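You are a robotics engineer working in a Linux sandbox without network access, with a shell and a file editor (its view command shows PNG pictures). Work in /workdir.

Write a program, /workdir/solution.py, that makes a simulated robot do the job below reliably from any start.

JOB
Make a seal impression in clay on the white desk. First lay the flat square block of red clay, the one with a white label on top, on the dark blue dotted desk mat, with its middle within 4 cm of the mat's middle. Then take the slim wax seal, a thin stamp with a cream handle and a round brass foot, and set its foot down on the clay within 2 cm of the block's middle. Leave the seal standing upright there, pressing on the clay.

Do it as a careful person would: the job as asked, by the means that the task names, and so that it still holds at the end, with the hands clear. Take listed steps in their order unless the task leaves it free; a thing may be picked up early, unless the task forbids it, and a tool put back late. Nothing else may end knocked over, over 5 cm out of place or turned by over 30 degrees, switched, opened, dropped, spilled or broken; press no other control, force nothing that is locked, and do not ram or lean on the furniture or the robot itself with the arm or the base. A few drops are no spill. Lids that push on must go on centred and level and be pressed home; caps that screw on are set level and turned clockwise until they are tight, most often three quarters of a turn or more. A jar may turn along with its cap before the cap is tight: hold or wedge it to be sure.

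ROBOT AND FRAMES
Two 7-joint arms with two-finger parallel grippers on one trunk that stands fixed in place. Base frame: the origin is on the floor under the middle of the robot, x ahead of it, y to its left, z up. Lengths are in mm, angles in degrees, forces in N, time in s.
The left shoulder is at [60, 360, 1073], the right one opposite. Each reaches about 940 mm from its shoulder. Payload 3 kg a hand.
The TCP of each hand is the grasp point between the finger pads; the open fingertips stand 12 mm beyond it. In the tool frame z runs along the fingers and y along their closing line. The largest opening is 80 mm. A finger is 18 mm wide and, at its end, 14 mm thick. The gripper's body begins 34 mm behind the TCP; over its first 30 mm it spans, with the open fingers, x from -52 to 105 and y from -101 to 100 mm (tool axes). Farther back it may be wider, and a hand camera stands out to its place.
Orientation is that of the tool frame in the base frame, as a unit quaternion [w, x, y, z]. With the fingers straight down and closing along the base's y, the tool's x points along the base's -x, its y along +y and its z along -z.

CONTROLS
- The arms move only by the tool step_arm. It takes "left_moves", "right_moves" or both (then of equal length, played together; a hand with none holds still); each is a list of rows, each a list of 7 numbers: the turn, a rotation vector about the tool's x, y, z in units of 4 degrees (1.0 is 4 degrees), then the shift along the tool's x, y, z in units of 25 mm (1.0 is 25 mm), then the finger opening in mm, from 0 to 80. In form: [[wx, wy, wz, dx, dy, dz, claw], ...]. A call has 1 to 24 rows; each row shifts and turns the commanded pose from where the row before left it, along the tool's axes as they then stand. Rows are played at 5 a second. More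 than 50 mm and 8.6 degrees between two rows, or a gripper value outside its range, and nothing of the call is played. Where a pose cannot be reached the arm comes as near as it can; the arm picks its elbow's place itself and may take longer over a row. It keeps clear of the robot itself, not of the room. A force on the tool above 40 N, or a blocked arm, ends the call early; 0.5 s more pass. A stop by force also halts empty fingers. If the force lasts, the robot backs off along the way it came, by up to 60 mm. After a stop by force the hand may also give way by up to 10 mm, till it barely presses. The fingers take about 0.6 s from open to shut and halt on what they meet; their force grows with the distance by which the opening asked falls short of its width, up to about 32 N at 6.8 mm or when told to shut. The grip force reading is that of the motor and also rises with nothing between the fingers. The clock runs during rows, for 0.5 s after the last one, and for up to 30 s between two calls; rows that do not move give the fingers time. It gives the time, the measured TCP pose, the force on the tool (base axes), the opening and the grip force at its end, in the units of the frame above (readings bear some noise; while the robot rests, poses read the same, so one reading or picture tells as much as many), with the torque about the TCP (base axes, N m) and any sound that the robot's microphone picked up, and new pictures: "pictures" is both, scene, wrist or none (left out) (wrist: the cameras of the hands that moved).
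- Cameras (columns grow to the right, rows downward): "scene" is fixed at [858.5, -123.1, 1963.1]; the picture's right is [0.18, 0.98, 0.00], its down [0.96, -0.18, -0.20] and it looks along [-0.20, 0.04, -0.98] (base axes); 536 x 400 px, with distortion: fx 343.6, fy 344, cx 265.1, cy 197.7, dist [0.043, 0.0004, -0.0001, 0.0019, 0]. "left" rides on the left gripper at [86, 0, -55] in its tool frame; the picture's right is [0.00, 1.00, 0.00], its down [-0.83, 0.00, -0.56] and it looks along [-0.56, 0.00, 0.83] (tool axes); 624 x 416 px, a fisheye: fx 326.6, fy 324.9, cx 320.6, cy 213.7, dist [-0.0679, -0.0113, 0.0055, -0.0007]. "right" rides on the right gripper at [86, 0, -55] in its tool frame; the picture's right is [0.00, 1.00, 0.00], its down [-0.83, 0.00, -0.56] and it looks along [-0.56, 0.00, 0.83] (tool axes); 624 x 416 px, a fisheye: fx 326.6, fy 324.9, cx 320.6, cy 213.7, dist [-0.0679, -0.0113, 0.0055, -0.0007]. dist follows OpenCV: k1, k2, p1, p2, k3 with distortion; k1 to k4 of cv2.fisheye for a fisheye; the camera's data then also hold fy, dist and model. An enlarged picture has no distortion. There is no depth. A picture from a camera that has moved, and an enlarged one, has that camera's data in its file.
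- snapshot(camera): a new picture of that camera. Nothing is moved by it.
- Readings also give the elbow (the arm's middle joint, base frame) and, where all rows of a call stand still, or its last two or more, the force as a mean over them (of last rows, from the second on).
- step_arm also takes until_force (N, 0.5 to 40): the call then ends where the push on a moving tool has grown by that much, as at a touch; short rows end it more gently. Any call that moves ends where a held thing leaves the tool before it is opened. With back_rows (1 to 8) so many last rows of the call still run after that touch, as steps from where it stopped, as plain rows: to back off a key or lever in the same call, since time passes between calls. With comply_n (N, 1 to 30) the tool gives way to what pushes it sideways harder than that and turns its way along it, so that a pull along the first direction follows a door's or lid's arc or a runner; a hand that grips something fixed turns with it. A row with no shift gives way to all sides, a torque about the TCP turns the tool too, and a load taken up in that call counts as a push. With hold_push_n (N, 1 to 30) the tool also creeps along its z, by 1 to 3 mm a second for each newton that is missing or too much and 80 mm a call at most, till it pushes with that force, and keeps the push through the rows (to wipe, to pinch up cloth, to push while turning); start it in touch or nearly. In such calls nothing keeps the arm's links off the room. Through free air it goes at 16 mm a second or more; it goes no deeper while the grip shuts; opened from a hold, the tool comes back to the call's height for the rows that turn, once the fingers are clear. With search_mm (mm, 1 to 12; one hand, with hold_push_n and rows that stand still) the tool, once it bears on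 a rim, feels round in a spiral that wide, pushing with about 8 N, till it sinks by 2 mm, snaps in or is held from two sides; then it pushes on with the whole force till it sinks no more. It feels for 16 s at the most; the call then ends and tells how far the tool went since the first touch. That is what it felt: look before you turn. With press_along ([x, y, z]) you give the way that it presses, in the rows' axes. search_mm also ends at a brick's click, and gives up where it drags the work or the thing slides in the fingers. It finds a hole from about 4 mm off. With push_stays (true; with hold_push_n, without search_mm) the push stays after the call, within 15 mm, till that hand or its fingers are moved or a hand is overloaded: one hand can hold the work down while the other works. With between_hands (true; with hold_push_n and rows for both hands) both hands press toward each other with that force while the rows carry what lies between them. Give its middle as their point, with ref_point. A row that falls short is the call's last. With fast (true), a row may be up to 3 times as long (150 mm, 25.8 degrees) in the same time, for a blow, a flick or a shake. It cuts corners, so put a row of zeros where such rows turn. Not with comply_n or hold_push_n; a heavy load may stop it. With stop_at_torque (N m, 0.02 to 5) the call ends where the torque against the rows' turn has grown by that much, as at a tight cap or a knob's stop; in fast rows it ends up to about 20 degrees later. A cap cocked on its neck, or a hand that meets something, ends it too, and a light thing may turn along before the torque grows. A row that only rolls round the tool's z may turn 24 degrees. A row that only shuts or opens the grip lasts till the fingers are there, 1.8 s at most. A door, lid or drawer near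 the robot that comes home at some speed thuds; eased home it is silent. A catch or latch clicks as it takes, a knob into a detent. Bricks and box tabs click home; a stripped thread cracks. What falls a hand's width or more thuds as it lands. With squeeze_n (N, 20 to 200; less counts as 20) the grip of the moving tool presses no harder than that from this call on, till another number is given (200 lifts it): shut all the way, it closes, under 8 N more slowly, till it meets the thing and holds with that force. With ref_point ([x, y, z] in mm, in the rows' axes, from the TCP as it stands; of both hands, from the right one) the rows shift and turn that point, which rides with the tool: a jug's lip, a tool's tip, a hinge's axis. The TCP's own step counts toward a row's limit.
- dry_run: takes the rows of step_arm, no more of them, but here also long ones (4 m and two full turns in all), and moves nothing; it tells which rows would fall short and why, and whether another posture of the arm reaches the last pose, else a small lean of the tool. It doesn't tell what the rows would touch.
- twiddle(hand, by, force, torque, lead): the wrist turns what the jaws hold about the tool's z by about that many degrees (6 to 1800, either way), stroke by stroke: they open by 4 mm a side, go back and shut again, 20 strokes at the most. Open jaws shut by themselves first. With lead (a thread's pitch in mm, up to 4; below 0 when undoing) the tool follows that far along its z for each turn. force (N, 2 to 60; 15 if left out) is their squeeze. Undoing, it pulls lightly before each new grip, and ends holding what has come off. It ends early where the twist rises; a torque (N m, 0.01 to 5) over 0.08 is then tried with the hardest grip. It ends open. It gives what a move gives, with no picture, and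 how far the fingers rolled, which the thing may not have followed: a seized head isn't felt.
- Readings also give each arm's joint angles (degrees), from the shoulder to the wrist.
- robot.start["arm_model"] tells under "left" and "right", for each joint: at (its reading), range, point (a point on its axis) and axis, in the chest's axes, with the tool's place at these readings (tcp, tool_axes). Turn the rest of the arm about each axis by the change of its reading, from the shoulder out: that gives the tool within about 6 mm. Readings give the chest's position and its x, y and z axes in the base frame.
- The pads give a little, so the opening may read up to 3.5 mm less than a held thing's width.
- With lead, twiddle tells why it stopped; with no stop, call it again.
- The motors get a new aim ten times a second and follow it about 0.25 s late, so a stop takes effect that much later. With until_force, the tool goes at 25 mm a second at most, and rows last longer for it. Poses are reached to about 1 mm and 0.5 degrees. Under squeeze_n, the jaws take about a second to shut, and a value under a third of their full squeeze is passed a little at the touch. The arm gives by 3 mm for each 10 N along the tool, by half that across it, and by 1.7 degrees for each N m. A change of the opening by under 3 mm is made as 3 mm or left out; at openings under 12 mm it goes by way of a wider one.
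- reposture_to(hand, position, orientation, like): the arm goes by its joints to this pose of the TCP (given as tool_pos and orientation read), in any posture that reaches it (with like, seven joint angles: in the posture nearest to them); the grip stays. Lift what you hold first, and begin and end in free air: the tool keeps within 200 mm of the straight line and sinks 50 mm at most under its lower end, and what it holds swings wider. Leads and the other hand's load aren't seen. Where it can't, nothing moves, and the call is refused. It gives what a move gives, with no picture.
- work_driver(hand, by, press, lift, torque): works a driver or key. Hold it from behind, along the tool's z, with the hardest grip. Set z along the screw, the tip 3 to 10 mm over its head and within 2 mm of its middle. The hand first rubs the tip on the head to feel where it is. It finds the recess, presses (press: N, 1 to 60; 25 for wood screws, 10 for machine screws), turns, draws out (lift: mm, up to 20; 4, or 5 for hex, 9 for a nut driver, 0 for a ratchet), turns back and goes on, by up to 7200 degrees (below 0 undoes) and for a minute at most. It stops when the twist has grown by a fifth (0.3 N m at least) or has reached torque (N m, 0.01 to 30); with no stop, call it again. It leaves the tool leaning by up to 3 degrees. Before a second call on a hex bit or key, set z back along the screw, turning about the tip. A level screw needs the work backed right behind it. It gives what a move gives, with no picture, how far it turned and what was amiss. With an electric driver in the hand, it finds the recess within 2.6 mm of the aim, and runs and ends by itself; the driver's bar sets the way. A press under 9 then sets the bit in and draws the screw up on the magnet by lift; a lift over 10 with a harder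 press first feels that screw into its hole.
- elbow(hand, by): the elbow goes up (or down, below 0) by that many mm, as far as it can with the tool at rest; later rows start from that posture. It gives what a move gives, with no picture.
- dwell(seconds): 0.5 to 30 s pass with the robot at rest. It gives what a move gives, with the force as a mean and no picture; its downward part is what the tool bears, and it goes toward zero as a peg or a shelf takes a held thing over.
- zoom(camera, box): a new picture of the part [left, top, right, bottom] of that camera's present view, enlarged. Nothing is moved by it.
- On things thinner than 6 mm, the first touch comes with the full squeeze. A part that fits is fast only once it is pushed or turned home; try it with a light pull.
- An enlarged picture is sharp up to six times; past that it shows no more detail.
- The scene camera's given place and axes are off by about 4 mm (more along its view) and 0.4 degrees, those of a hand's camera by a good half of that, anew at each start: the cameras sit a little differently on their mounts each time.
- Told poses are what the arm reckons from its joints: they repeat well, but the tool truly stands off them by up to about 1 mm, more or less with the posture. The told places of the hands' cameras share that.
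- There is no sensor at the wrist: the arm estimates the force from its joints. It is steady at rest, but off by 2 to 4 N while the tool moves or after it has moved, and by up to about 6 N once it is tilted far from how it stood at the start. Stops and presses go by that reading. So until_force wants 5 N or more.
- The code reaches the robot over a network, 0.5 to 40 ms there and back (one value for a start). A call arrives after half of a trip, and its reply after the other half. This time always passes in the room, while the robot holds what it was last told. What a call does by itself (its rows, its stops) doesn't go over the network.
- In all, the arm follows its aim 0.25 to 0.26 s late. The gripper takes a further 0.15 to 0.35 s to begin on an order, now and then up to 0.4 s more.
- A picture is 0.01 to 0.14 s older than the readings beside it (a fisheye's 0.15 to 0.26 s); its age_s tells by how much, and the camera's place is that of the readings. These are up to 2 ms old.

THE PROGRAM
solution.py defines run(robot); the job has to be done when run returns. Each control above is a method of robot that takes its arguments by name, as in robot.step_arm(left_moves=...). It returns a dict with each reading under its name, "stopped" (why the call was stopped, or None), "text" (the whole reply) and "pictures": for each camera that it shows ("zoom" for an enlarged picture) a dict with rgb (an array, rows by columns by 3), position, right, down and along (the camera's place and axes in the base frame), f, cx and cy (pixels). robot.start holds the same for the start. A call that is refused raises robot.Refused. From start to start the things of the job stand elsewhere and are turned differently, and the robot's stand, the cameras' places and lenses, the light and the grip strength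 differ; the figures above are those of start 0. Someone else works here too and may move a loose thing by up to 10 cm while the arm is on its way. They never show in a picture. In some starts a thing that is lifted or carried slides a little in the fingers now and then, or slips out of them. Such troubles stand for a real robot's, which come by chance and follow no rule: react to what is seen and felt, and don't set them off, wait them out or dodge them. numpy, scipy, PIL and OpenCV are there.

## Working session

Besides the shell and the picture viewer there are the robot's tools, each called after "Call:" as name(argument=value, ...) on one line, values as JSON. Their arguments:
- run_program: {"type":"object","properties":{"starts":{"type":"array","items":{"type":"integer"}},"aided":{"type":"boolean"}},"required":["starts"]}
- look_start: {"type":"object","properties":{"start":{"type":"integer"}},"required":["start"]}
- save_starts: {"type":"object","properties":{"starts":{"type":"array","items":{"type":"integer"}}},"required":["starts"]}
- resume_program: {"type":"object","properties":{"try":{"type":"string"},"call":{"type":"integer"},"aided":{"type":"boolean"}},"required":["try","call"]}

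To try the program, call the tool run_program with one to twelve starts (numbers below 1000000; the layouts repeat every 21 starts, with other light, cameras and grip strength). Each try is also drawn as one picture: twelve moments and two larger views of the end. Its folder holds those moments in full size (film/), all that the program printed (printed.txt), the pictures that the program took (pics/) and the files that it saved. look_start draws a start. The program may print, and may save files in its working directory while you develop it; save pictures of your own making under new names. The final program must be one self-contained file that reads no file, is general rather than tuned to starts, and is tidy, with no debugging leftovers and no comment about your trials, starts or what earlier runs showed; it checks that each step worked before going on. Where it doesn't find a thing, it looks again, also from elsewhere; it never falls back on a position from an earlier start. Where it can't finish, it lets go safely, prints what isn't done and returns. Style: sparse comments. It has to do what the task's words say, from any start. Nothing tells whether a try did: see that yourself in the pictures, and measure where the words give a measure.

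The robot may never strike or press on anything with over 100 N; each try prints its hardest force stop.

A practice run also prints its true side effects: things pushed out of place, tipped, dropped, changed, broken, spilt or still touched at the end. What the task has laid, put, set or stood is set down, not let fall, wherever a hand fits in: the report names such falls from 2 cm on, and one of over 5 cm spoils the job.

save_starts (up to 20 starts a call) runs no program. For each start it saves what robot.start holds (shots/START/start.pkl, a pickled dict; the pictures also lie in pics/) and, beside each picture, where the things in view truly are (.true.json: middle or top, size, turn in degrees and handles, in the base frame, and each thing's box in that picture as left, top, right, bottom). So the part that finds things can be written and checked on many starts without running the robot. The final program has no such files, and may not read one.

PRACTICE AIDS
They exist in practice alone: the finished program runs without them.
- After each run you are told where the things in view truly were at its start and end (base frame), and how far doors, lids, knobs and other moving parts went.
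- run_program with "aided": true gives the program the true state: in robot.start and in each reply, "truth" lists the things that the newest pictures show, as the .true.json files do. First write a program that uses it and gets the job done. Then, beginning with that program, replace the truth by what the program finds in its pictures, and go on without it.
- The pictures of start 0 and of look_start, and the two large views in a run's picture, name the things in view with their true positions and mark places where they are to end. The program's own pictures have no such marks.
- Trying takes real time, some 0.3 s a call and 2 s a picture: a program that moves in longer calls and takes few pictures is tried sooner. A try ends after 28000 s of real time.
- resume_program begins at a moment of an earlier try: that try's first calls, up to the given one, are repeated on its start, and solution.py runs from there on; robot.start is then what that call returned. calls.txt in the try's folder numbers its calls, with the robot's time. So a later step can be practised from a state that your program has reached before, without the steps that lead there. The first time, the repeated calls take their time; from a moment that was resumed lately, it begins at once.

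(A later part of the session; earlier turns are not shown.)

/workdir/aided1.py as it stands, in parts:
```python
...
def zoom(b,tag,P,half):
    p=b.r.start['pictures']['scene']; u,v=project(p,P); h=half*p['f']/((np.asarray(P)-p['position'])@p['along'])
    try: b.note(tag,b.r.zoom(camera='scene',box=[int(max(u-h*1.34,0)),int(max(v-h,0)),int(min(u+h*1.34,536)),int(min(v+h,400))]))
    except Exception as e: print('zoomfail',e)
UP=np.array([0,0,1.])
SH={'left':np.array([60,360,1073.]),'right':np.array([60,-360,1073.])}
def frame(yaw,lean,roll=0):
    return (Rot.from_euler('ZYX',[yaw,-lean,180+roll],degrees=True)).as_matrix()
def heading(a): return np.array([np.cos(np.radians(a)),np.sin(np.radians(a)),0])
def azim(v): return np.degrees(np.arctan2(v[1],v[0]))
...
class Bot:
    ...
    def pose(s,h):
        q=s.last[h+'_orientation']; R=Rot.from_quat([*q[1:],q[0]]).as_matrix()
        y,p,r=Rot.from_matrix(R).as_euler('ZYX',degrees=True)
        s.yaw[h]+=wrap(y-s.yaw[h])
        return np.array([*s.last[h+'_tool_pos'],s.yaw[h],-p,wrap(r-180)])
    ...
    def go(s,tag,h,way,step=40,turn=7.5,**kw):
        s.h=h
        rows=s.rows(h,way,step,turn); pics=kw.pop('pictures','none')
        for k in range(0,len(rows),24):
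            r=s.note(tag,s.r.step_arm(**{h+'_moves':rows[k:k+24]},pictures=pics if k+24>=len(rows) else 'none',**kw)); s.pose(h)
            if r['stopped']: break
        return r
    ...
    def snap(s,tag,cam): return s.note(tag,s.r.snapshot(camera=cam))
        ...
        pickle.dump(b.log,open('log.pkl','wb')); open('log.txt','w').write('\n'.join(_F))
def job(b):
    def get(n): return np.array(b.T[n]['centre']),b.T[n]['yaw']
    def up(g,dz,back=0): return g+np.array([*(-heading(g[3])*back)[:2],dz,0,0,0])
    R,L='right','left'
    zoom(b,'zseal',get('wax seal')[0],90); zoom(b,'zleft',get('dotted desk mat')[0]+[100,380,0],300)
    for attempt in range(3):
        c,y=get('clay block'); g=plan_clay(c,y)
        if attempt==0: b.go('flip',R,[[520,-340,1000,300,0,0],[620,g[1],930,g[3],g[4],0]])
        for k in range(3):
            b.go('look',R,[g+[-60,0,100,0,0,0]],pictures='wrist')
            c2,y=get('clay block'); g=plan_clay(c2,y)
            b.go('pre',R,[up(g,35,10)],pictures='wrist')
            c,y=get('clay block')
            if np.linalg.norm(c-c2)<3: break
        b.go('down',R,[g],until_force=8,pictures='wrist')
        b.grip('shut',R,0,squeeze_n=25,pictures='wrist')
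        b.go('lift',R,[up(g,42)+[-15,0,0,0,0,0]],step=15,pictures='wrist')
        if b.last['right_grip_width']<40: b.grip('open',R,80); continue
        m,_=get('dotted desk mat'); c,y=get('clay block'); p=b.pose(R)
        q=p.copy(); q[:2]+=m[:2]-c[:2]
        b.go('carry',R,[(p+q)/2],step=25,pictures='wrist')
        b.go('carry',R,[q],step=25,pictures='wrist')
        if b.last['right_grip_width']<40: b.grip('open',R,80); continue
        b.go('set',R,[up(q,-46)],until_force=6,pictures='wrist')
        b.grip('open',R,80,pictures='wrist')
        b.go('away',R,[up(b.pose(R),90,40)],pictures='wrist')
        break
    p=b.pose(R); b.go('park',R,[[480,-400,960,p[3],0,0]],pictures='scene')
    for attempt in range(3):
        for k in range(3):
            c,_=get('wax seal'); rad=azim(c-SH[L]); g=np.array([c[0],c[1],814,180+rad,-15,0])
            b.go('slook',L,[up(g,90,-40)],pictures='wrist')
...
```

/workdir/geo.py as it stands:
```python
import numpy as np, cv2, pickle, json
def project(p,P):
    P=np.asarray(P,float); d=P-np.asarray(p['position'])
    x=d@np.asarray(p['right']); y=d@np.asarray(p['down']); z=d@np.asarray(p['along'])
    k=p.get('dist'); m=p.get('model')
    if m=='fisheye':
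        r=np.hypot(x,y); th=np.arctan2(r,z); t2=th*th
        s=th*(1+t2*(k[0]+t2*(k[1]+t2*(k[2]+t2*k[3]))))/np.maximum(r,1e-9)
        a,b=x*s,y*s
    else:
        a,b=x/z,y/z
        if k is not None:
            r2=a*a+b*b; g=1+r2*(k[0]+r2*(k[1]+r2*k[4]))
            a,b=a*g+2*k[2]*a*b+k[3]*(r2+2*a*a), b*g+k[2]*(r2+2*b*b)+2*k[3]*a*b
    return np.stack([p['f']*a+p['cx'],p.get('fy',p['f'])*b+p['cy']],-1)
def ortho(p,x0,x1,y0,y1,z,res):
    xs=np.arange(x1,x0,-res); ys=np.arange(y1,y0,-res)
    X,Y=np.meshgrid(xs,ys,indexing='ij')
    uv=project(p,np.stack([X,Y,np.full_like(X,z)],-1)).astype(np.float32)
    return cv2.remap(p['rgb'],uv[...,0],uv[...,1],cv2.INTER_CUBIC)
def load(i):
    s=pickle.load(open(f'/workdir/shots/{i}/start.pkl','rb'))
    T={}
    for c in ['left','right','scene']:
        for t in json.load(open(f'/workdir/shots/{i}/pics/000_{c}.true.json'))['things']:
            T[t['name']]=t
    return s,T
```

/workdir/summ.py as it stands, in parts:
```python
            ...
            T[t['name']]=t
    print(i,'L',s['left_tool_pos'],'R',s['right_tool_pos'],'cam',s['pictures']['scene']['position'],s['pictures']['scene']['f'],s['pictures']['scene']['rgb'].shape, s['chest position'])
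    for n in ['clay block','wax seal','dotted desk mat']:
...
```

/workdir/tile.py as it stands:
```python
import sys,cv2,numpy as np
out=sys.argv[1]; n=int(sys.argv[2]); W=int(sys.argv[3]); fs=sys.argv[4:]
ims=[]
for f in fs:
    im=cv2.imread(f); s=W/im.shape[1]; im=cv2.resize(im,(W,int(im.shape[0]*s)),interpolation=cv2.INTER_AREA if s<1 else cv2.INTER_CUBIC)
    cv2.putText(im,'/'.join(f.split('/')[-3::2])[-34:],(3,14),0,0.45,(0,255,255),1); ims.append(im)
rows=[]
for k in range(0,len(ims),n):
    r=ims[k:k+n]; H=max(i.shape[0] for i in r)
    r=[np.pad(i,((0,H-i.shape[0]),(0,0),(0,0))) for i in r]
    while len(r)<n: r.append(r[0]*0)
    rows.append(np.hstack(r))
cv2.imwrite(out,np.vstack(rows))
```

```bash
cd /workdir; cat > handview.py <<'E'
from geo import *
from scipy.spatial.transform import Rotation as Rot
L=pickle.load(open('runs/006_start2/log.pkl','rb'))
ims=[]
for tag,r,st in L[1:]:
    p=r['pictures']['right']; q=st['left_orientation']; R=Rot.from_quat([*q[1:],q[0]]).as_matrix(); t=np.array(st['left_tool_pos'])
    ax=0 if 'side' in tag else 1
    a=np.arange(-130,130,.62); z=np.arange(-230,30,.62); A,Z=np.meshgrid(a,z)
    P=t+A[...,None]*R[:,ax]+Z[...,None]*R[:,2]
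    uv=project(p,P).astype(np.float32); im=cv2.remap(p['rgb'],uv[...,0],uv[...,1],cv2.INTER_CUBIC)[:,:,::-1]
    im=(255*(im/255.)**.6).astype(np.uint8).copy()
    for v in range(-120,130,20):
        x=int((v+130)/.62); cv2.line(im,(x,0),(x,6),(0,0,255)); cv2.putText(im,str(v),(x-10,16),0,.3,(0,0,255))
        for w in range(-220,30,20): cv2.circle(im,(x,int((w+230)/.62)),1,(0,0,255),-1)
    for w in range(-220,30,20): cv2.putText(im,str(w),(0,int((w+230)/.62)),0,.3,(0,0,255))
    cv2.putText(im,tag,(300,410),0,.6,(0,0,255)); ims.append(im)
cv2.imwrite('view/a.png',np.hstack(ims))
E
python3 handview.py
```

```text
(no output)
```

View /workdir/view/a.png

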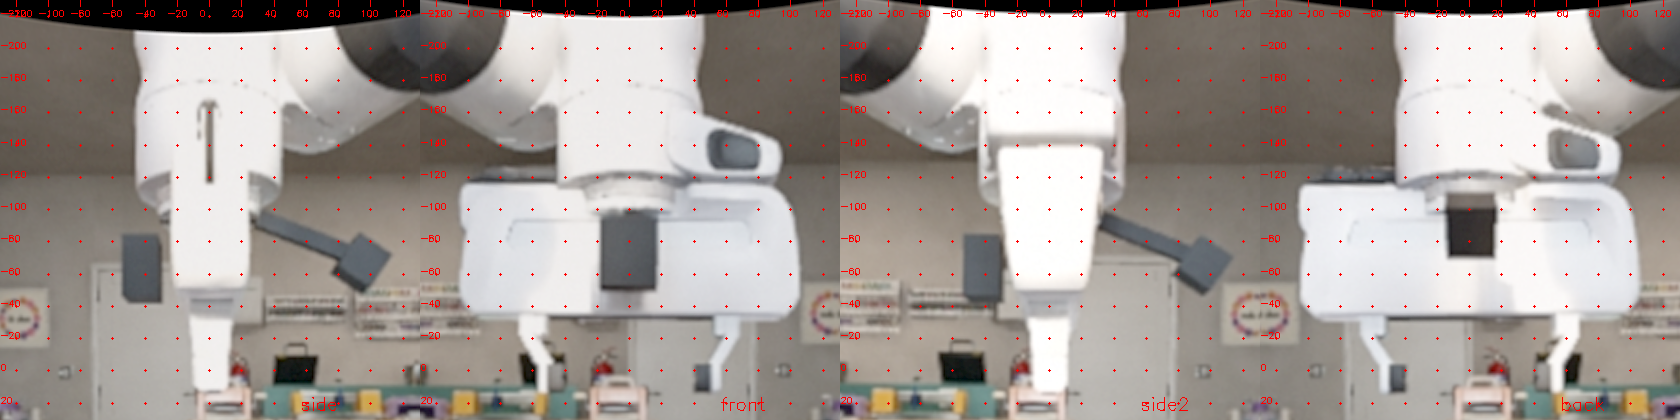

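```bash
cd /workdir; python3 - <<'E'
s=open('aided1.py').read()
s=s[:s.index('def job(b)')]+'''def job(b):
    def get(n): return np.array(b.T[n]['centre']),b.T[n]['yaw']
    R,L='right','left'
    c,y=get('clay block'); m,_=get('dotted desk mat'); rad=azim(c-SH[R]); u=heading(rad); v=heading(rad+90)
    b.go('lsearch',L,[[m[0]-40,m[1]+400,990,180,0,0]],pictures='both')
    p=c-200*u; p[2]=1010; o=[360+rad,58,0]
    b.go('flip',R,[[520,-340,1000,300,0,0],[*p,*o]])
    for d in (0*u,70*v,-70*u-30*UP,-70*v,40*u+60*UP):
        b.go('survey',R,[[*(p+d),*o]],pictures='wrist')
    lean=38; F=frame(360+rad-10,lean)
    def at(dz,back=0):
        tip=c-12*u-back*u; tip[2]=766+dz
        return [*(tip-F@[-9,47,12]),360+rad-10,lean,0]
    b.go('hover',R,[at(80,40)],pictures='wrist')
    b.go('hover',R,[at(25)],pictures='wrist')
    b.r.dwell(seconds=1.5); b.snap('again',R); c,y=get('clay block')
    b.go('hover',R,[at(10)],pictures='wrist')
    b.go('touch',R,[at(-6)],step=4,until_force=5,pictures='wrist')
    q=b.pose(R); q[:3]+=-60*u+20*v
    if sum(c)%2<1: b.go('drag',R,[q],step=8,hold_push_n=6,press_along=[float(x) for x in -F[2]],pictures='wrist')
    else:
        q[2]-=1.5; b.go('dragplain',R,[q],step=8,pictures='wrist')
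    q=b.pose(R); q[2]+=60; b.go('off',R,[q],pictures='wrist')
'''
open('solution.py','w').write(s)
E
```

```text
(no output)
```

Call:
run_program(starts=[1,2,8,14,17,18], aided=true)

```text
start 1: the program ran to its end; ended at 25 s after 16 calls; force stops 0; side effects: none; picture: runs/007_start1/film.png
truly, at the start (base frame, mm): clay block middle [917.0, -340.0, 758.0], turned 90.0 degrees; dotted desk mat middle [683.0, -75.0, 751.0], turned 180.0 degrees; wax seal middle [816.0, 348.0, 790.0], turned -174.0 degrees; note pad middle [670.0, -460.0, 774.0], turned 171.0 degrees; order pad middle [690.0, -468.0, 766.0], turned -176.0 degrees; spiral sketchbook middle [685.0, -470.0, 756.0], turned 177.0 degrees; staple box middle [920.0, -70.0, 794.0], turned 180.0 degrees; binder clip middle [983.0, 111.0, 756.0], turned -157.0 degrees; binder clip middle [985.0, 81.0, 756.0], turned 158.0 degrees; stapler arm middle [983.0, -16.0, 792.0], turned to -0.0 degrees (shut 0.0, open 6.0)
truly, at the end (base frame, mm): clay block middle [858.0, -323.0, 758.0], turned 90.0 degrees; dotted desk mat middle [683.0, -75.0, 751.0], turned 180.0 degrees; wax seal middle [816.0, 348.0, 790.0], turned -174.0 degrees; sticker pack middle [1000.0, -130.0, 830.0], turned 180.0 degrees; staple box middle [920.0, -70.0, 794.0], turned 180.0 degrees; clear organiser middle [1000.0, -100.0, 817.0], turned -180.0 degrees; order pad middle [690.0, -468.0, 766.0], turned -176.0 degrees; envelope pack middle [1024.0, -73.0, 815.0], turned -180.0 degrees; note pad middle [670.0, -460.0, 774.0], turned 171.0 degrees; spiral sketchbook middle [685.0, -470.0, 756.0], turned 177.0 degrees; stapler arm middle [983.0, -16.0, 792.0], turned to -0.0 degrees (shut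 0.0, open 6.0); stapler middle [990.0, -15.0, 765.0], turned -84.0 degrees; flower pen middle [1005.0, -535.0, 872.0], turned -180.0 degrees; pen holder middle [1025.0, -560.0, 812.0], turned 180.0 degrees; flower pen middle [985.0, -585.0, 855.0], turned -180.0 degrees; binder clip middle [988.0, 51.0, 756.0], turned 174.0 degrees
truly, parts that move: stapler arm turns from 0 (shut) to 6 (open) degrees: -0 at the start, -0 to -0 on the way, -0 at the end; pen case lid turns from 0 (shut) to 110 (open) degrees: -0 at the start, -0 to -0 on the way, -0 at the end

start 2: the program ran to its end; ended at 25 s after 16 calls; force stops 0; side effects: none; picture: runs/007_start2/film.png
truly, at the start (base frame, mm): clay block middle [871.0, -398.0, 758.0], turned 11.0 degrees; dotted desk mat middle [633.0, -125.0, 751.0], turned 180.0 degrees; wax seal middle [548.0, 210.0, 790.0], turned -148.0 degrees; note pad middle [620.0, -510.0, 774.0], turned 171.0 degrees; order pad middle [640.0, -518.0, 766.0], turned -176.0 degrees; spiral sketchbook middle [635.0, -520.0, 756.0], turned 177.0 degrees
truly, at the end (base frame, mm): clay block middle [813.0, -377.0, 758.0], turned 11.0 degrees; dotted desk mat middle [633.0, -125.0, 751.0], turned 180.0 degrees; wax seal middle [548.0, 210.0, 790.0], turned -148.0 degrees; sticker pack middle [950.0, -180.0, 830.0], turned 180.0 degrees; staple box middle [870.0, -120.0, 794.0], turned 180.0 degrees; clear organiser middle [950.0, -150.0, 817.0], turned -180.0 degrees; envelope pack middle [974.0, -123.0, 815.0], turned -180.0 degrees; order pad middle [640.0, -518.0, 766.0], turned -176.0 degrees; note pad middle [620.0, -510.0, 774.0], turned 171.0 degrees; spiral sketchbook middle [635.0, -520.0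, 756.0], turned 177.0 degrees; stapler arm middle [933.0, -66.0, 792.0], turned to -0.0 degrees (shut 0.0, open 6.0); flower pen middle [955.0, -585.0, 872.0], turned -180.0 degrees; stapler middle [940.0, -65.0, 765.0], turned -84.0 degrees; pen holder middle [975.0, -610.0, 812.0], turned 180.0 degrees; binder clip middle [938.0, 1.0, 756.0], turned 174.0 degrees; binder clip middle [983.0, 5.0, 756.0], turned -160.0 degrees
truly, parts that move: pen case lid turns from 0 (shut) to 110 (open) degrees: -0 at the start, -0 to -0 on the way, -0 at the end; stapler arm turns from 0 (shut) to 6 (open) degrees: -0 at the start, -0 to -0 on the way, -0 at the end

start 8: the program ran to its end; ended at 24 s after 16 calls; force stops 0; side effects: none; picture: runs/007_start8/film.png
truly, at the start (base frame, mm): clay block middle [911.0, -455.0, 758.0], turned 114.0 degrees; dotted desk mat middle [633.0, -125.0, 751.0], turned 180.0 degrees; wax seal middle [606.0, 296.0, 790.0], turned -79.0 degrees; note pad middle [620.0, -510.0, 774.0], turned 171.0 degrees; order pad middle [640.0, -518.0, 766.0], turned -176.0 degrees; spiral sketchbook middle [635.0, -520.0, 756.0], turned 177.0 degrees
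truly, at the end (base frame, mm): clay block middle [985.0, -436.0, 758.0], turned 113.0 degrees; dotted desk mat middle [633.0, -125.0, 751.0], turned 180.0 degrees; wax seal middle [606.0, 296.0, 790.0], turned -79.0 degrees; sticker pack middle [950.0, -180.0, 830.0], turned 180.0 degrees; clear organiser middle [950.0, -150.0, 817.0], turned -180.0 degrees; flower pen middle [955.0, -585.0, 872.0], turned -180.0 degrees; staple box middle [870.0, -120.0, 794.0], turned 180.0 degrees; pen holder middle [975.0, -610.0, 812.0], turned 180.0 degrees; envelope pack middle [974.0, -123.0, 815.0], turned -180.0 degrees; flower pen middle [935.0, -635.0, 855.0], turned -180.0 degrees; gel pen middle [990.0, -650.0, 829.0], turned -180.0 degrees; order pad middle [640.0, -518.0, 766.0], turned -176.0 degrees; stapler arm middle [933.0, -66.0, 792.0], turned to -0.0 degrees (shut 0.0, open 6.0); spiral sketchbook middle [635.0, -520.0, 756.0], turned 177.0 degrees; note pad middle [620.0, -510.0, 774.0], turned 171.0 degrees; stapler middle [940.0, -65.0, 765.0], turned -84.0 degrees
truly, parts that move: pen case lid turns from 0 (shut) to 110 (open) degrees: -0 at the start, -0 to -0 on the way, -0 at the end; stapler arm turns from 0 (shut) to 6 (open) degrees: -0 at the start, -0 to -0 on the way, -0 at the end

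start 14: the program ran to its end; ended at 26 s after 16 calls; force stops 0; side effects: none; picture: runs/007_start14/film.png
truly, at the start (base frame, mm): clay block middle [893.0, -433.0, 758.0], turned 18.0 degrees; dotted desk mat middle [683.0, -75.0, 751.0], turned 180.0 degrees; wax seal middle [599.0, 313.0, 790.0], turned 54.0 degrees; note pad middle [670.0, -460.0, 774.0], turned 171.0 degrees; order pad middle [690.0, -468.0, 766.0], turned -176.0 degrees; spiral sketchbook middle [685.0, -470.0, 756.0], turned 177.0 degrees; fineliner middle [689.0, -705.0, 791.0], turned -177.0 degrees; pen case lid middle [690.0, -719.0, 805.0], turned to -0.0 degrees (shut 0.0, open 110.0); spiral diary middle [680.0, -700.0, 775.0], turned 176.0 degrees; fineliner middle [690.0, -720.0, 791.0], turned -177.0 degrees; pen case middle [690.0, -720.0, 793.0], turned -177.0 degrees; staple box middle [920.0, -70.0, 794.0], turned 180.0 degrees; card folder middle [690.0, -700.0, 758.0], turned -178.0 degrees; fineliner middle [691.0, -735.0, 791.0], turned -177.0 degrees; binder clip middle [983.0, 111.0, 756.0], turned -157.0 degrees
truly, at the end (base frame, mm): clay block middle [841.0, -414.0, 758.0], turned 2.0 degrees; dotted desk mat middle [683.0, -75.0, 751.0], turned 180.0 degrees; wax seal middle [599.0, 313.0, 790.0], turned 54.0 degrees; order pad middle [678.0, -464.0, 766.0], turned -173.0 degrees; spiral sketchbook middle [673.0, -466.0, 756.0], turned -180.0 degrees; note pad middle [658.0, -457.0, 774.0], turned 174.0 degrees; flower pen middle [1005.0, -535.0, 872.0], turned -180.0 degrees; pen holder middle [1025.0, -560.0, 812.0], turned 180.0 degrees; flower pen middle [985.0, -585.0, 855.0], turned -180.0 degrees; sticker pack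 middle [1000.0, -130.0, 830.0], turned 180.0 degrees; staple box middle [920.0, -70.0, 794.0], turned 180.0 degrees; clear organiser middle [1000.0, -100.0, 817.0], turned -180.0 degrees; envelope pack middle [1024.0, -73.0, 815.0], turned -180.0 degrees; fineliner middle [689.0, -705.0, 791.0], turned -177.0 degrees; card folder middle [690.0, -700.0, 758.0], turned -178.0 degrees; spiral diary middle [680.0, -700.0, 775.0], turned 176.0 degrees
truly, parts that move: pen case lid turns from 0 (shut) to 110 (open) degrees: -0 at the start, -0 to -0 on the way, -0 at the end; stapler arm turns from 0 (shut) to 6 (open) degrees: -0 at the start, -0 to -0 on the way, -0 at the end

start 17: the program ran to its end; ended at 26 s after 16 calls; force stops 0; side effects: none; picture: runs/007_start17/film.png
truly, at the start (base frame, mm): clay block middle [833.0, -470.0, 758.0], turned 104.0 degrees; dotted desk mat middle [633.0, -125.0, 751.0], turned 180.0 degrees; wax seal middle [875.0, 277.0, 790.0], turned 148.0 degrees; painted stone middle [185.0, -972.0, 769.0], turned -180.0 degrees; pen case lid middle [640.0, -769.0, 805.0], turned to -0.0 degrees (shut 0.0, open 110.0); spiral diary middle [630.0, -750.0, 775.0], turned 176.0 degrees; sliding window middle [496.0, -1036.0, 1087.0], slid to 0.0 (shut 0.0, open 450.0); fineliner middle [639.0, -755.0, 791.0], turned -177.0 degrees; fineliner middle [640.0, -770.0, 791.0], turned -177.0 degrees; pen case middle [640.0, -770.0, 793.0], turned -177.0 degrees; fineliner middle [641.0, -785.0, 791.0], turned -177.0 degrees; card folder middle [640.0, -750.0, 758.0], turned -178.0 degrees; note pad middle [620.0, -510.0, 774.0], turned 171.0 degrees; binder clip middle [933.0, 61.0, 756.0], turned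 -157.0 degrees
truly, at the end (base frame, mm): clay block middle [808.0, -459.0, 758.0], turned 96.0 degrees; dotted desk mat middle [633.0, -125.0, 751.0], turned 180.0 degrees; wax seal middle [875.0, 277.0, 790.0], turned 148.0 degrees; order pad middle [630.0, -517.0, 766.0], turned -174.0 degrees; spiral sketchbook middle [633.0, -520.0, 756.0], turned 178.0 degrees; note pad middle [610.0, -510.0, 774.0], turned 173.0 degrees; sticker pack middle [950.0, -180.0, 830.0], turned 180.0 degrees; flower pen middle [955.0, -585.0, 872.0], turned -180.0 degrees; staple box middle [870.0, -120.0, 794.0], turned 180.0 degrees; pen holder middle [975.0, -610.0, 812.0], turned 180.0 degrees; flower pen middle [935.0, -635.0, 855.0], turned -180.0 degrees; clear organiser middle [950.0, -150.0, 817.0], turned -180.0 degrees; gel pen middle [990.0, -650.0, 829.0], turned -180.0 degrees; envelope pack middle [974.0, -123.0, 815.0], turned -180.0 degrees; stapler arm middle [933.0, -66.0, 792.0], turned to -0.0 degrees (shut 0.0, open 6.0); stapler middle [940.0, -65.0, 765.0], turned -84.0 degrees
truly, parts that move: pen case lid turns from 0 (shut) to 110 (open) degrees: -0 at the start, -0 to -0 on the way, -0 at the end; sliding window slides from 0 (shut) to 450 (open) mm: 0 at the start, 0 to 0 on the way, 0 at the end; stapler arm turns from 0 (shut) to 6 (open) degrees: -0 at the start, -0 to -0 on the way, -0 at the end

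start 18: the program ran to its end; ended at 26 s after 16 calls; force stops 0; side effects: none; picture: runs/007_start18/film.png
truly, at the start (base frame, mm): clay block middle [927.0, -422.0, 758.0], turned -51.0 degrees; dotted desk mat middle [633.0, -75.0, 751.0], turned 180.0 degrees; wax seal middle [833.0, 312.0, 790.0], turned -19.0 degrees; painted stone middle [185.0, -922.0, 769.0], turned -180.0 degrees; sliding window middle [496.0, -986.0, 1087.0], slid to 0.0 (shut 0.0, open 450.0); pen case lid middle [640.0, -719.0, 805.0], turned to -0.0 degrees (shut 0.0, open 110.0); spiral diary middle [630.0, -700.0, 775.0], turned 176.0 degrees; fineliner middle [639.0, -705.0, 791.0], turned -177.0 degrees; fineliner middle [640.0, -720.0, 791.0], turned -177.0 degrees; pen case middle [640.0, -720.0, 793.0], turned -177.0 degrees; fineliner middle [641.0, -735.0, 791.0], turned -177.0 degrees; card folder middle [640.0, -700.0, 758.0], turned -178.0 degrees; note pad middle [620.0, -460.0, 774.0], turned 171.0 degrees
truly, at the end (base frame, mm): clay block middle [876.0, -400.0, 758.0], turned -50.0 degrees; dotted desk mat middle [633.0, -75.0, 751.0], turned 180.0 degrees; wax seal middle [833.0, 312.0, 790.0], turned -19.0 degrees; flower pen middle [955.0, -535.0, 872.0], turned -180.0 degrees; sticker pack middle [950.0, -130.0, 830.0], turned 180.0 degrees; pen holder middle [975.0, -560.0, 812.0], turned 180.0 degrees; clear organiser middle [950.0, -100.0, 817.0], turned -180.0 degrees; order pad middle [640.0, -468.0, 766.0], turned -176.0 degrees; spiral sketchbook middle [635.0, -470.0, 756.0], turned 177.0 degrees; note pad middle [620.0, -460.0, 774.0], turned 171.0 degrees; staple box middle [870.0, -70.0, 794.0], turned 180.0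 degrees; envelope pack middle [974.0, -73.0, 815.0], turned -180.0 degrees; stapler arm middle [933.0, -16.0, 792.0], turned to -0.0 degrees (shut 0.0, open 6.0); stapler middle [940.0, -15.0, 765.0], turned -84.0 degrees; desk lamp middle [938.0, -658.0, 946.0], turned -180.0 degrees; binder clip middle [938.0, 51.0, 756.0], turned 174.0 degrees
truly, parts that move: sliding window slides from 0 (shut) to 450 (open) mm: 0 at the start, 0 to 0 on the way, 0 at the end; pen case lid turns from 0 (shut) to 110 (open) degrees: -0 at the start, -0 to -0 on the way, -0 at the end; stapler arm turns from 0 (shut) to 6 (open) degrees: -0 at the start, -0 to -0 on the way, -0 at the end
```

```bash
cd /workdir; for s in 1 8 18; do echo; sed -E 's/wax .*//; s/stopped in row.*got/STOP/; s/w [0-9.]+ [0-9.]+//' runs/007_start$s/log.txt | cut -c1-200 | sed -n '9,16p'; done; python3 tile.py view/a.png 4 420 $(ls runs/007_start8/pics/0*_right.png | sed -n '2,4p;9p') $(ls runs/007_start14/pics/0*_right.png | sed -n '2,4p;7p') runs/007_start{1,2,17,18}/pics/001_left.png
```

```text
survey 14.7 right [757.4, -344.7, 1069.8] F [0.1, -1.6, 2.2]  J [-39.3, 21.9, 36.8, 105.8, -120.5, 2.5, -73.6] None clay[917.0, -340.0, 758.0]y90.0t0 
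hover 16.6 right [872.2, -293.1, 861.8] F [0.4, 0.1, 2.1]  J [-20.4, 58.6, 32.1, 78.1, -78.3, 25.0, -115.5] None clay[917.0, -340.0, 758.0]y90.0t0 
hover 17.6 right [911.9, -294.0, 807.5] F [0.1, -0.3, 1.3]  J [-15.1, 73.1, 31.7, 59.5, -75.0, 26.5, -123.9] None clay[917.0, -340.0, 758.0]y90.0t0 
again 17.6 right [911.9, -294.0, 807.5] F [0.1, -0.3, 1.3]  J [-15.1, 73.1, 31.7, 59.5, -75.0, 26.5, -123.9] None clay[917.0, -340.0, 758.0]y90.0t0 
hover 20.4 right [911.3, -293.6, 789.4] F [-0.6, 0.5, 1.6]  J [-14.3, 75.1, 30.6, 57.8, -75.5, 25.5, -123.3] None clay[917.0, -340.0, 758.0]y90.0t0 
touch 22.0 right [912.7, -293.5, 781.2] F [0.0, -0.1, 1.2]  J [-13.8, 76.7, 30.5, 56.0, -75.0, 25.0, -123.8] STOP clay[918.0, -340.0, 758.0]y90.0t0 
dragplain 24.1 right [851.4, -275.9, 781.0] F [5.8, -1.3, 5.5]  J [-13.5, 63.3, 22.7, 76.6, -86.2, 19.2, -102.6] None clay[858.0, -323.0, 758.0]y90.0t0 
off 25.2 right [850.8, -274.9, 839.3] F [-0.3, -0.9, -0.1]  J [-15.9, 56.3, 25.7, 82.0, -80.5, 21.2, -107.5] None clay[858.0, -323.0, 758.0]y90.0t0 

survey 14.0 right [751.6, -438.0, 1069.9] F [0.0, 1.4, 0.8]  J [-47.1, 21.6, 37.0, 106.1, -121.1, 2.6, -72.5] None clay[911.0, -455.0, 758.0]y114.0t0 
hover 15.9 right [873.3, -403.3, 861.3] F [0.5, -0.4, 1.1]  J [-28.9, 59.1, 33.3, 78.1, -80.1, 25.5, -114.9] None clay[911.0, -455.0, 758.0]y114.0t0 
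hover 16.8 right [912.5, -409.0, 807.9] F [1.4, 1.1, -0.1]  J [-23.5, 73.2, 32.9, 59.7, -76.4, 27.3, -123.4] None clay[959.0, -443.0, 758.0]y114.0t0 
again 16.8 right [912.5, -409.0, 807.9] F [1.4, 1.1, -0.1]  J [-23.5, 73.2, 32.9, 59.7, -76.4, 27.3, -123.4] None clay[985.0, -436.0, 758.0]y113.0t0 
hover 20.2 right [951.8, -398.9, 796.8] F [2.3, 0.9, 0.5]  J [-10.9, 92.1, 36.5, 24.1, -62.3, 34.8, -144.7] None clay[985.0, -436.0, 758.0]y113.0t0 
touch 20.9 right [951.9, -396.9, 797.2] F [1.7, 0.8, 0.9]  J [-10.5, 91.9, 35.2, 24.2, -61.0, 34.6, -144.7] None clay[985.0, -436.0, 758.0]y113.0t0 
dragplain 23.0 right [893.7, -370.0, 796.5] F [1.0, 0.0, 0.6]  J [-22.3, 70.1, 31.8, 66.2, -83.0, 26.9, -113.0] None clay[985.0, -436.0, 758.0]y113.0t0 
off 23.9 right [893.7, -370.4, 855.5] F [1.7, -0.3, -0.1]  J [-24.4, 63.2, 34.1, 71.4, -78.8, 29.5, -116.2] None clay[985.0, -436.0, 758.0]y113.0t0 

survey 14.3 right [767.1, -410.9, 1070.5] F [-0.4, 0.1, 1.1]  J [-37.0, 22.3, 28.4, 103.0, -117.6, 0.1, -74.6] None clay[927.0, -422.0, 758.0]y-51.0t0 
hover 16.2 right [888.0, -372.1, 861.4] F [-0.8, 0.9, 0.5]  J [-21.9, 59.5, 27.7, 74.4, -72.6, 23.8, -118.8] None clay[927.0, -422.0, 758.0]y-51.0t0 
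hover 17.9 right [925.5, -376.8, 805.9] F [0.1, 1.4, 0.8]  J [-17.6, 74.9, 28.4, 54.8, -68.5, 25.6, -127.6] None clay[927.0, -422.0, 758.0]y-51.0t0 
again 17.9 right [925.5, -376.8, 805.9] F [0.1, 1.4, 0.8]  J [-17.6, 74.9, 28.4, 54.8, -68.5, 25.6, -127.6] None clay[927.0, -422.0, 758.0]y-51.0t0 
hover 20.8 right [925.9, -375.1, 790.7] F [-0.9, -0.3, 0.1]  J [-16.8, 77.2, 28.2, 52.3, -68.1, 25.6, -128.9] None clay[927.0, -422.0, 758.0]y-51.0t0 
touch 22.3 right [926.4, -375.1, 780.6] F [0.7, 1.3, 1.8]  J [-16.2, 78.9, 27.8, 50.5, -67.8, 25.4, -129.4] STOP clay[927.0, -422.0, 758.0]y-51.0t0 
dragplain 24.4 right [866.7, -351.1, 780.3] F [1.5, 0.3, 4.3]  J [-15.6, 64.1, 18.8, 73.7, -79.0, 17.8, -107.2] None clay[876.0, -401.0, 758.0]y-50.0t0 
off 26.1 right [868.3, -350.1, 839.8] F [-0.9, 0.2, 0.3]  J [-18.0, 57.2, 22.1, 78.9, -74.2, 20.4, -112.1] None clay[876.0, -400.0, 758.0]y-50.0t0 
```

View /workdir/view/a.png

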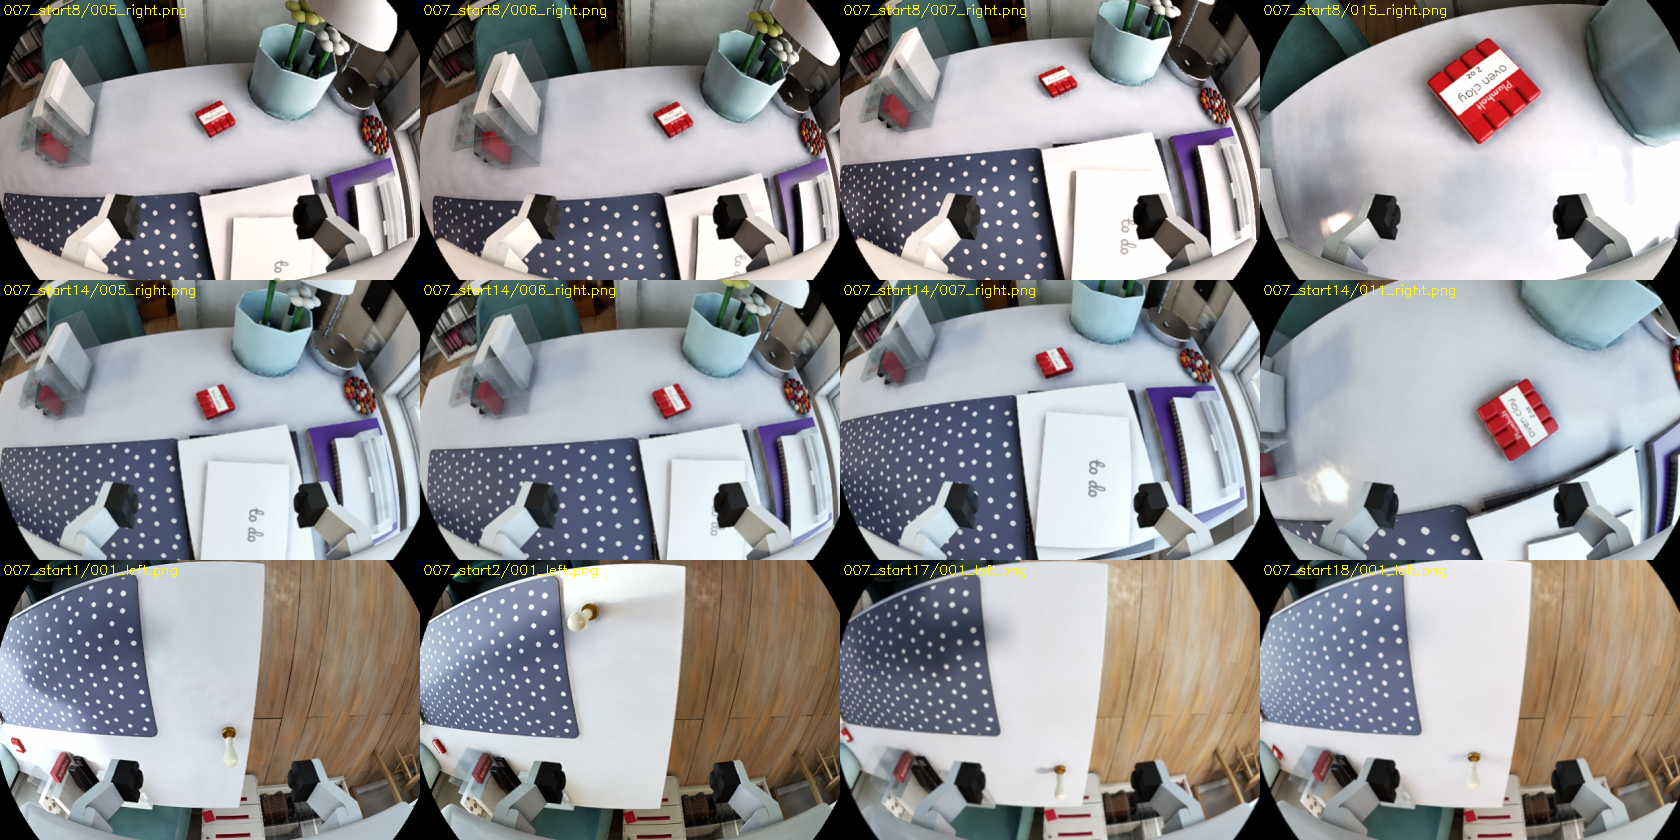

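```bash
cd /workdir; cat >> geo.py <<'E'
import glob
def records(pattern='runs/00[457]*/log.pkl'):
    for f in sorted(glob.glob(pattern)):
        T={}
        for k,(tag,r,st) in enumerate(pickle.load(open(f,'rb'))):
            now={t['name']:t for t in r.get('truth',[])}; T.update(now)
            for cam,p in r['pictures'].items():
                yield f.split('/')[1],k,tag,cam,p,dict(T),st
E
python3 - <<'E'
from geo import *
ims=[];ims2=[]
for run,k,tag,cam,p,T,st in records():
    if tag=='sopen' and len(ims)<8:
        c=np.array(T['wax seal']['centre'])-[0,0,40]; d=c-p['position']; d[2]=0; d/=np.linalg.norm(d); v=np.cross(d,[0,0,1])
        A,Z=np.meshgrid(np.arange(-20,20,.2),np.arange(95,-20,-.2))
        uv=project(p,c+A[...,None]*v+Z[...,None]*[0,0,1]).astype(np.float32)
        im=cv2.remap(p['rgb'],uv[...,0],uv[...,1],cv2.INTER_CUBIC)[:,:,::-1].copy()
        for z in range(0,90,10):
            cv2.putText(im,str(z),(0,int((95-z)*5)),0,.4,(0,255,0))
            for a in(-10,-5,0,5,10): cv2.circle(im,(100+a*5,int((95-z)*5)),1,(0,255,0),-1)
        ims.append(im)
    if tag=='zseal': 
        h,w=p['rgb'].shape[:2]; u=project(p,T['wax seal']['centre']).astype(int); M=np.float32([[1,0,89-u[0]],[0,1,89-u[1]]]); ims2.append(cv2.warpAffine(p['rgb'],M,(178,178))[:,:,::-1])
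ims2=ims2+[ims2[0]*0]*18
cv2.imwrite('view/a.png',np.vstack([np.hstack(ims),np.hstack(ims2[:9])[:,:1600],np.hstack(ims2[9:18])[:,:1600]]))
E
```

```text
(no output)
```

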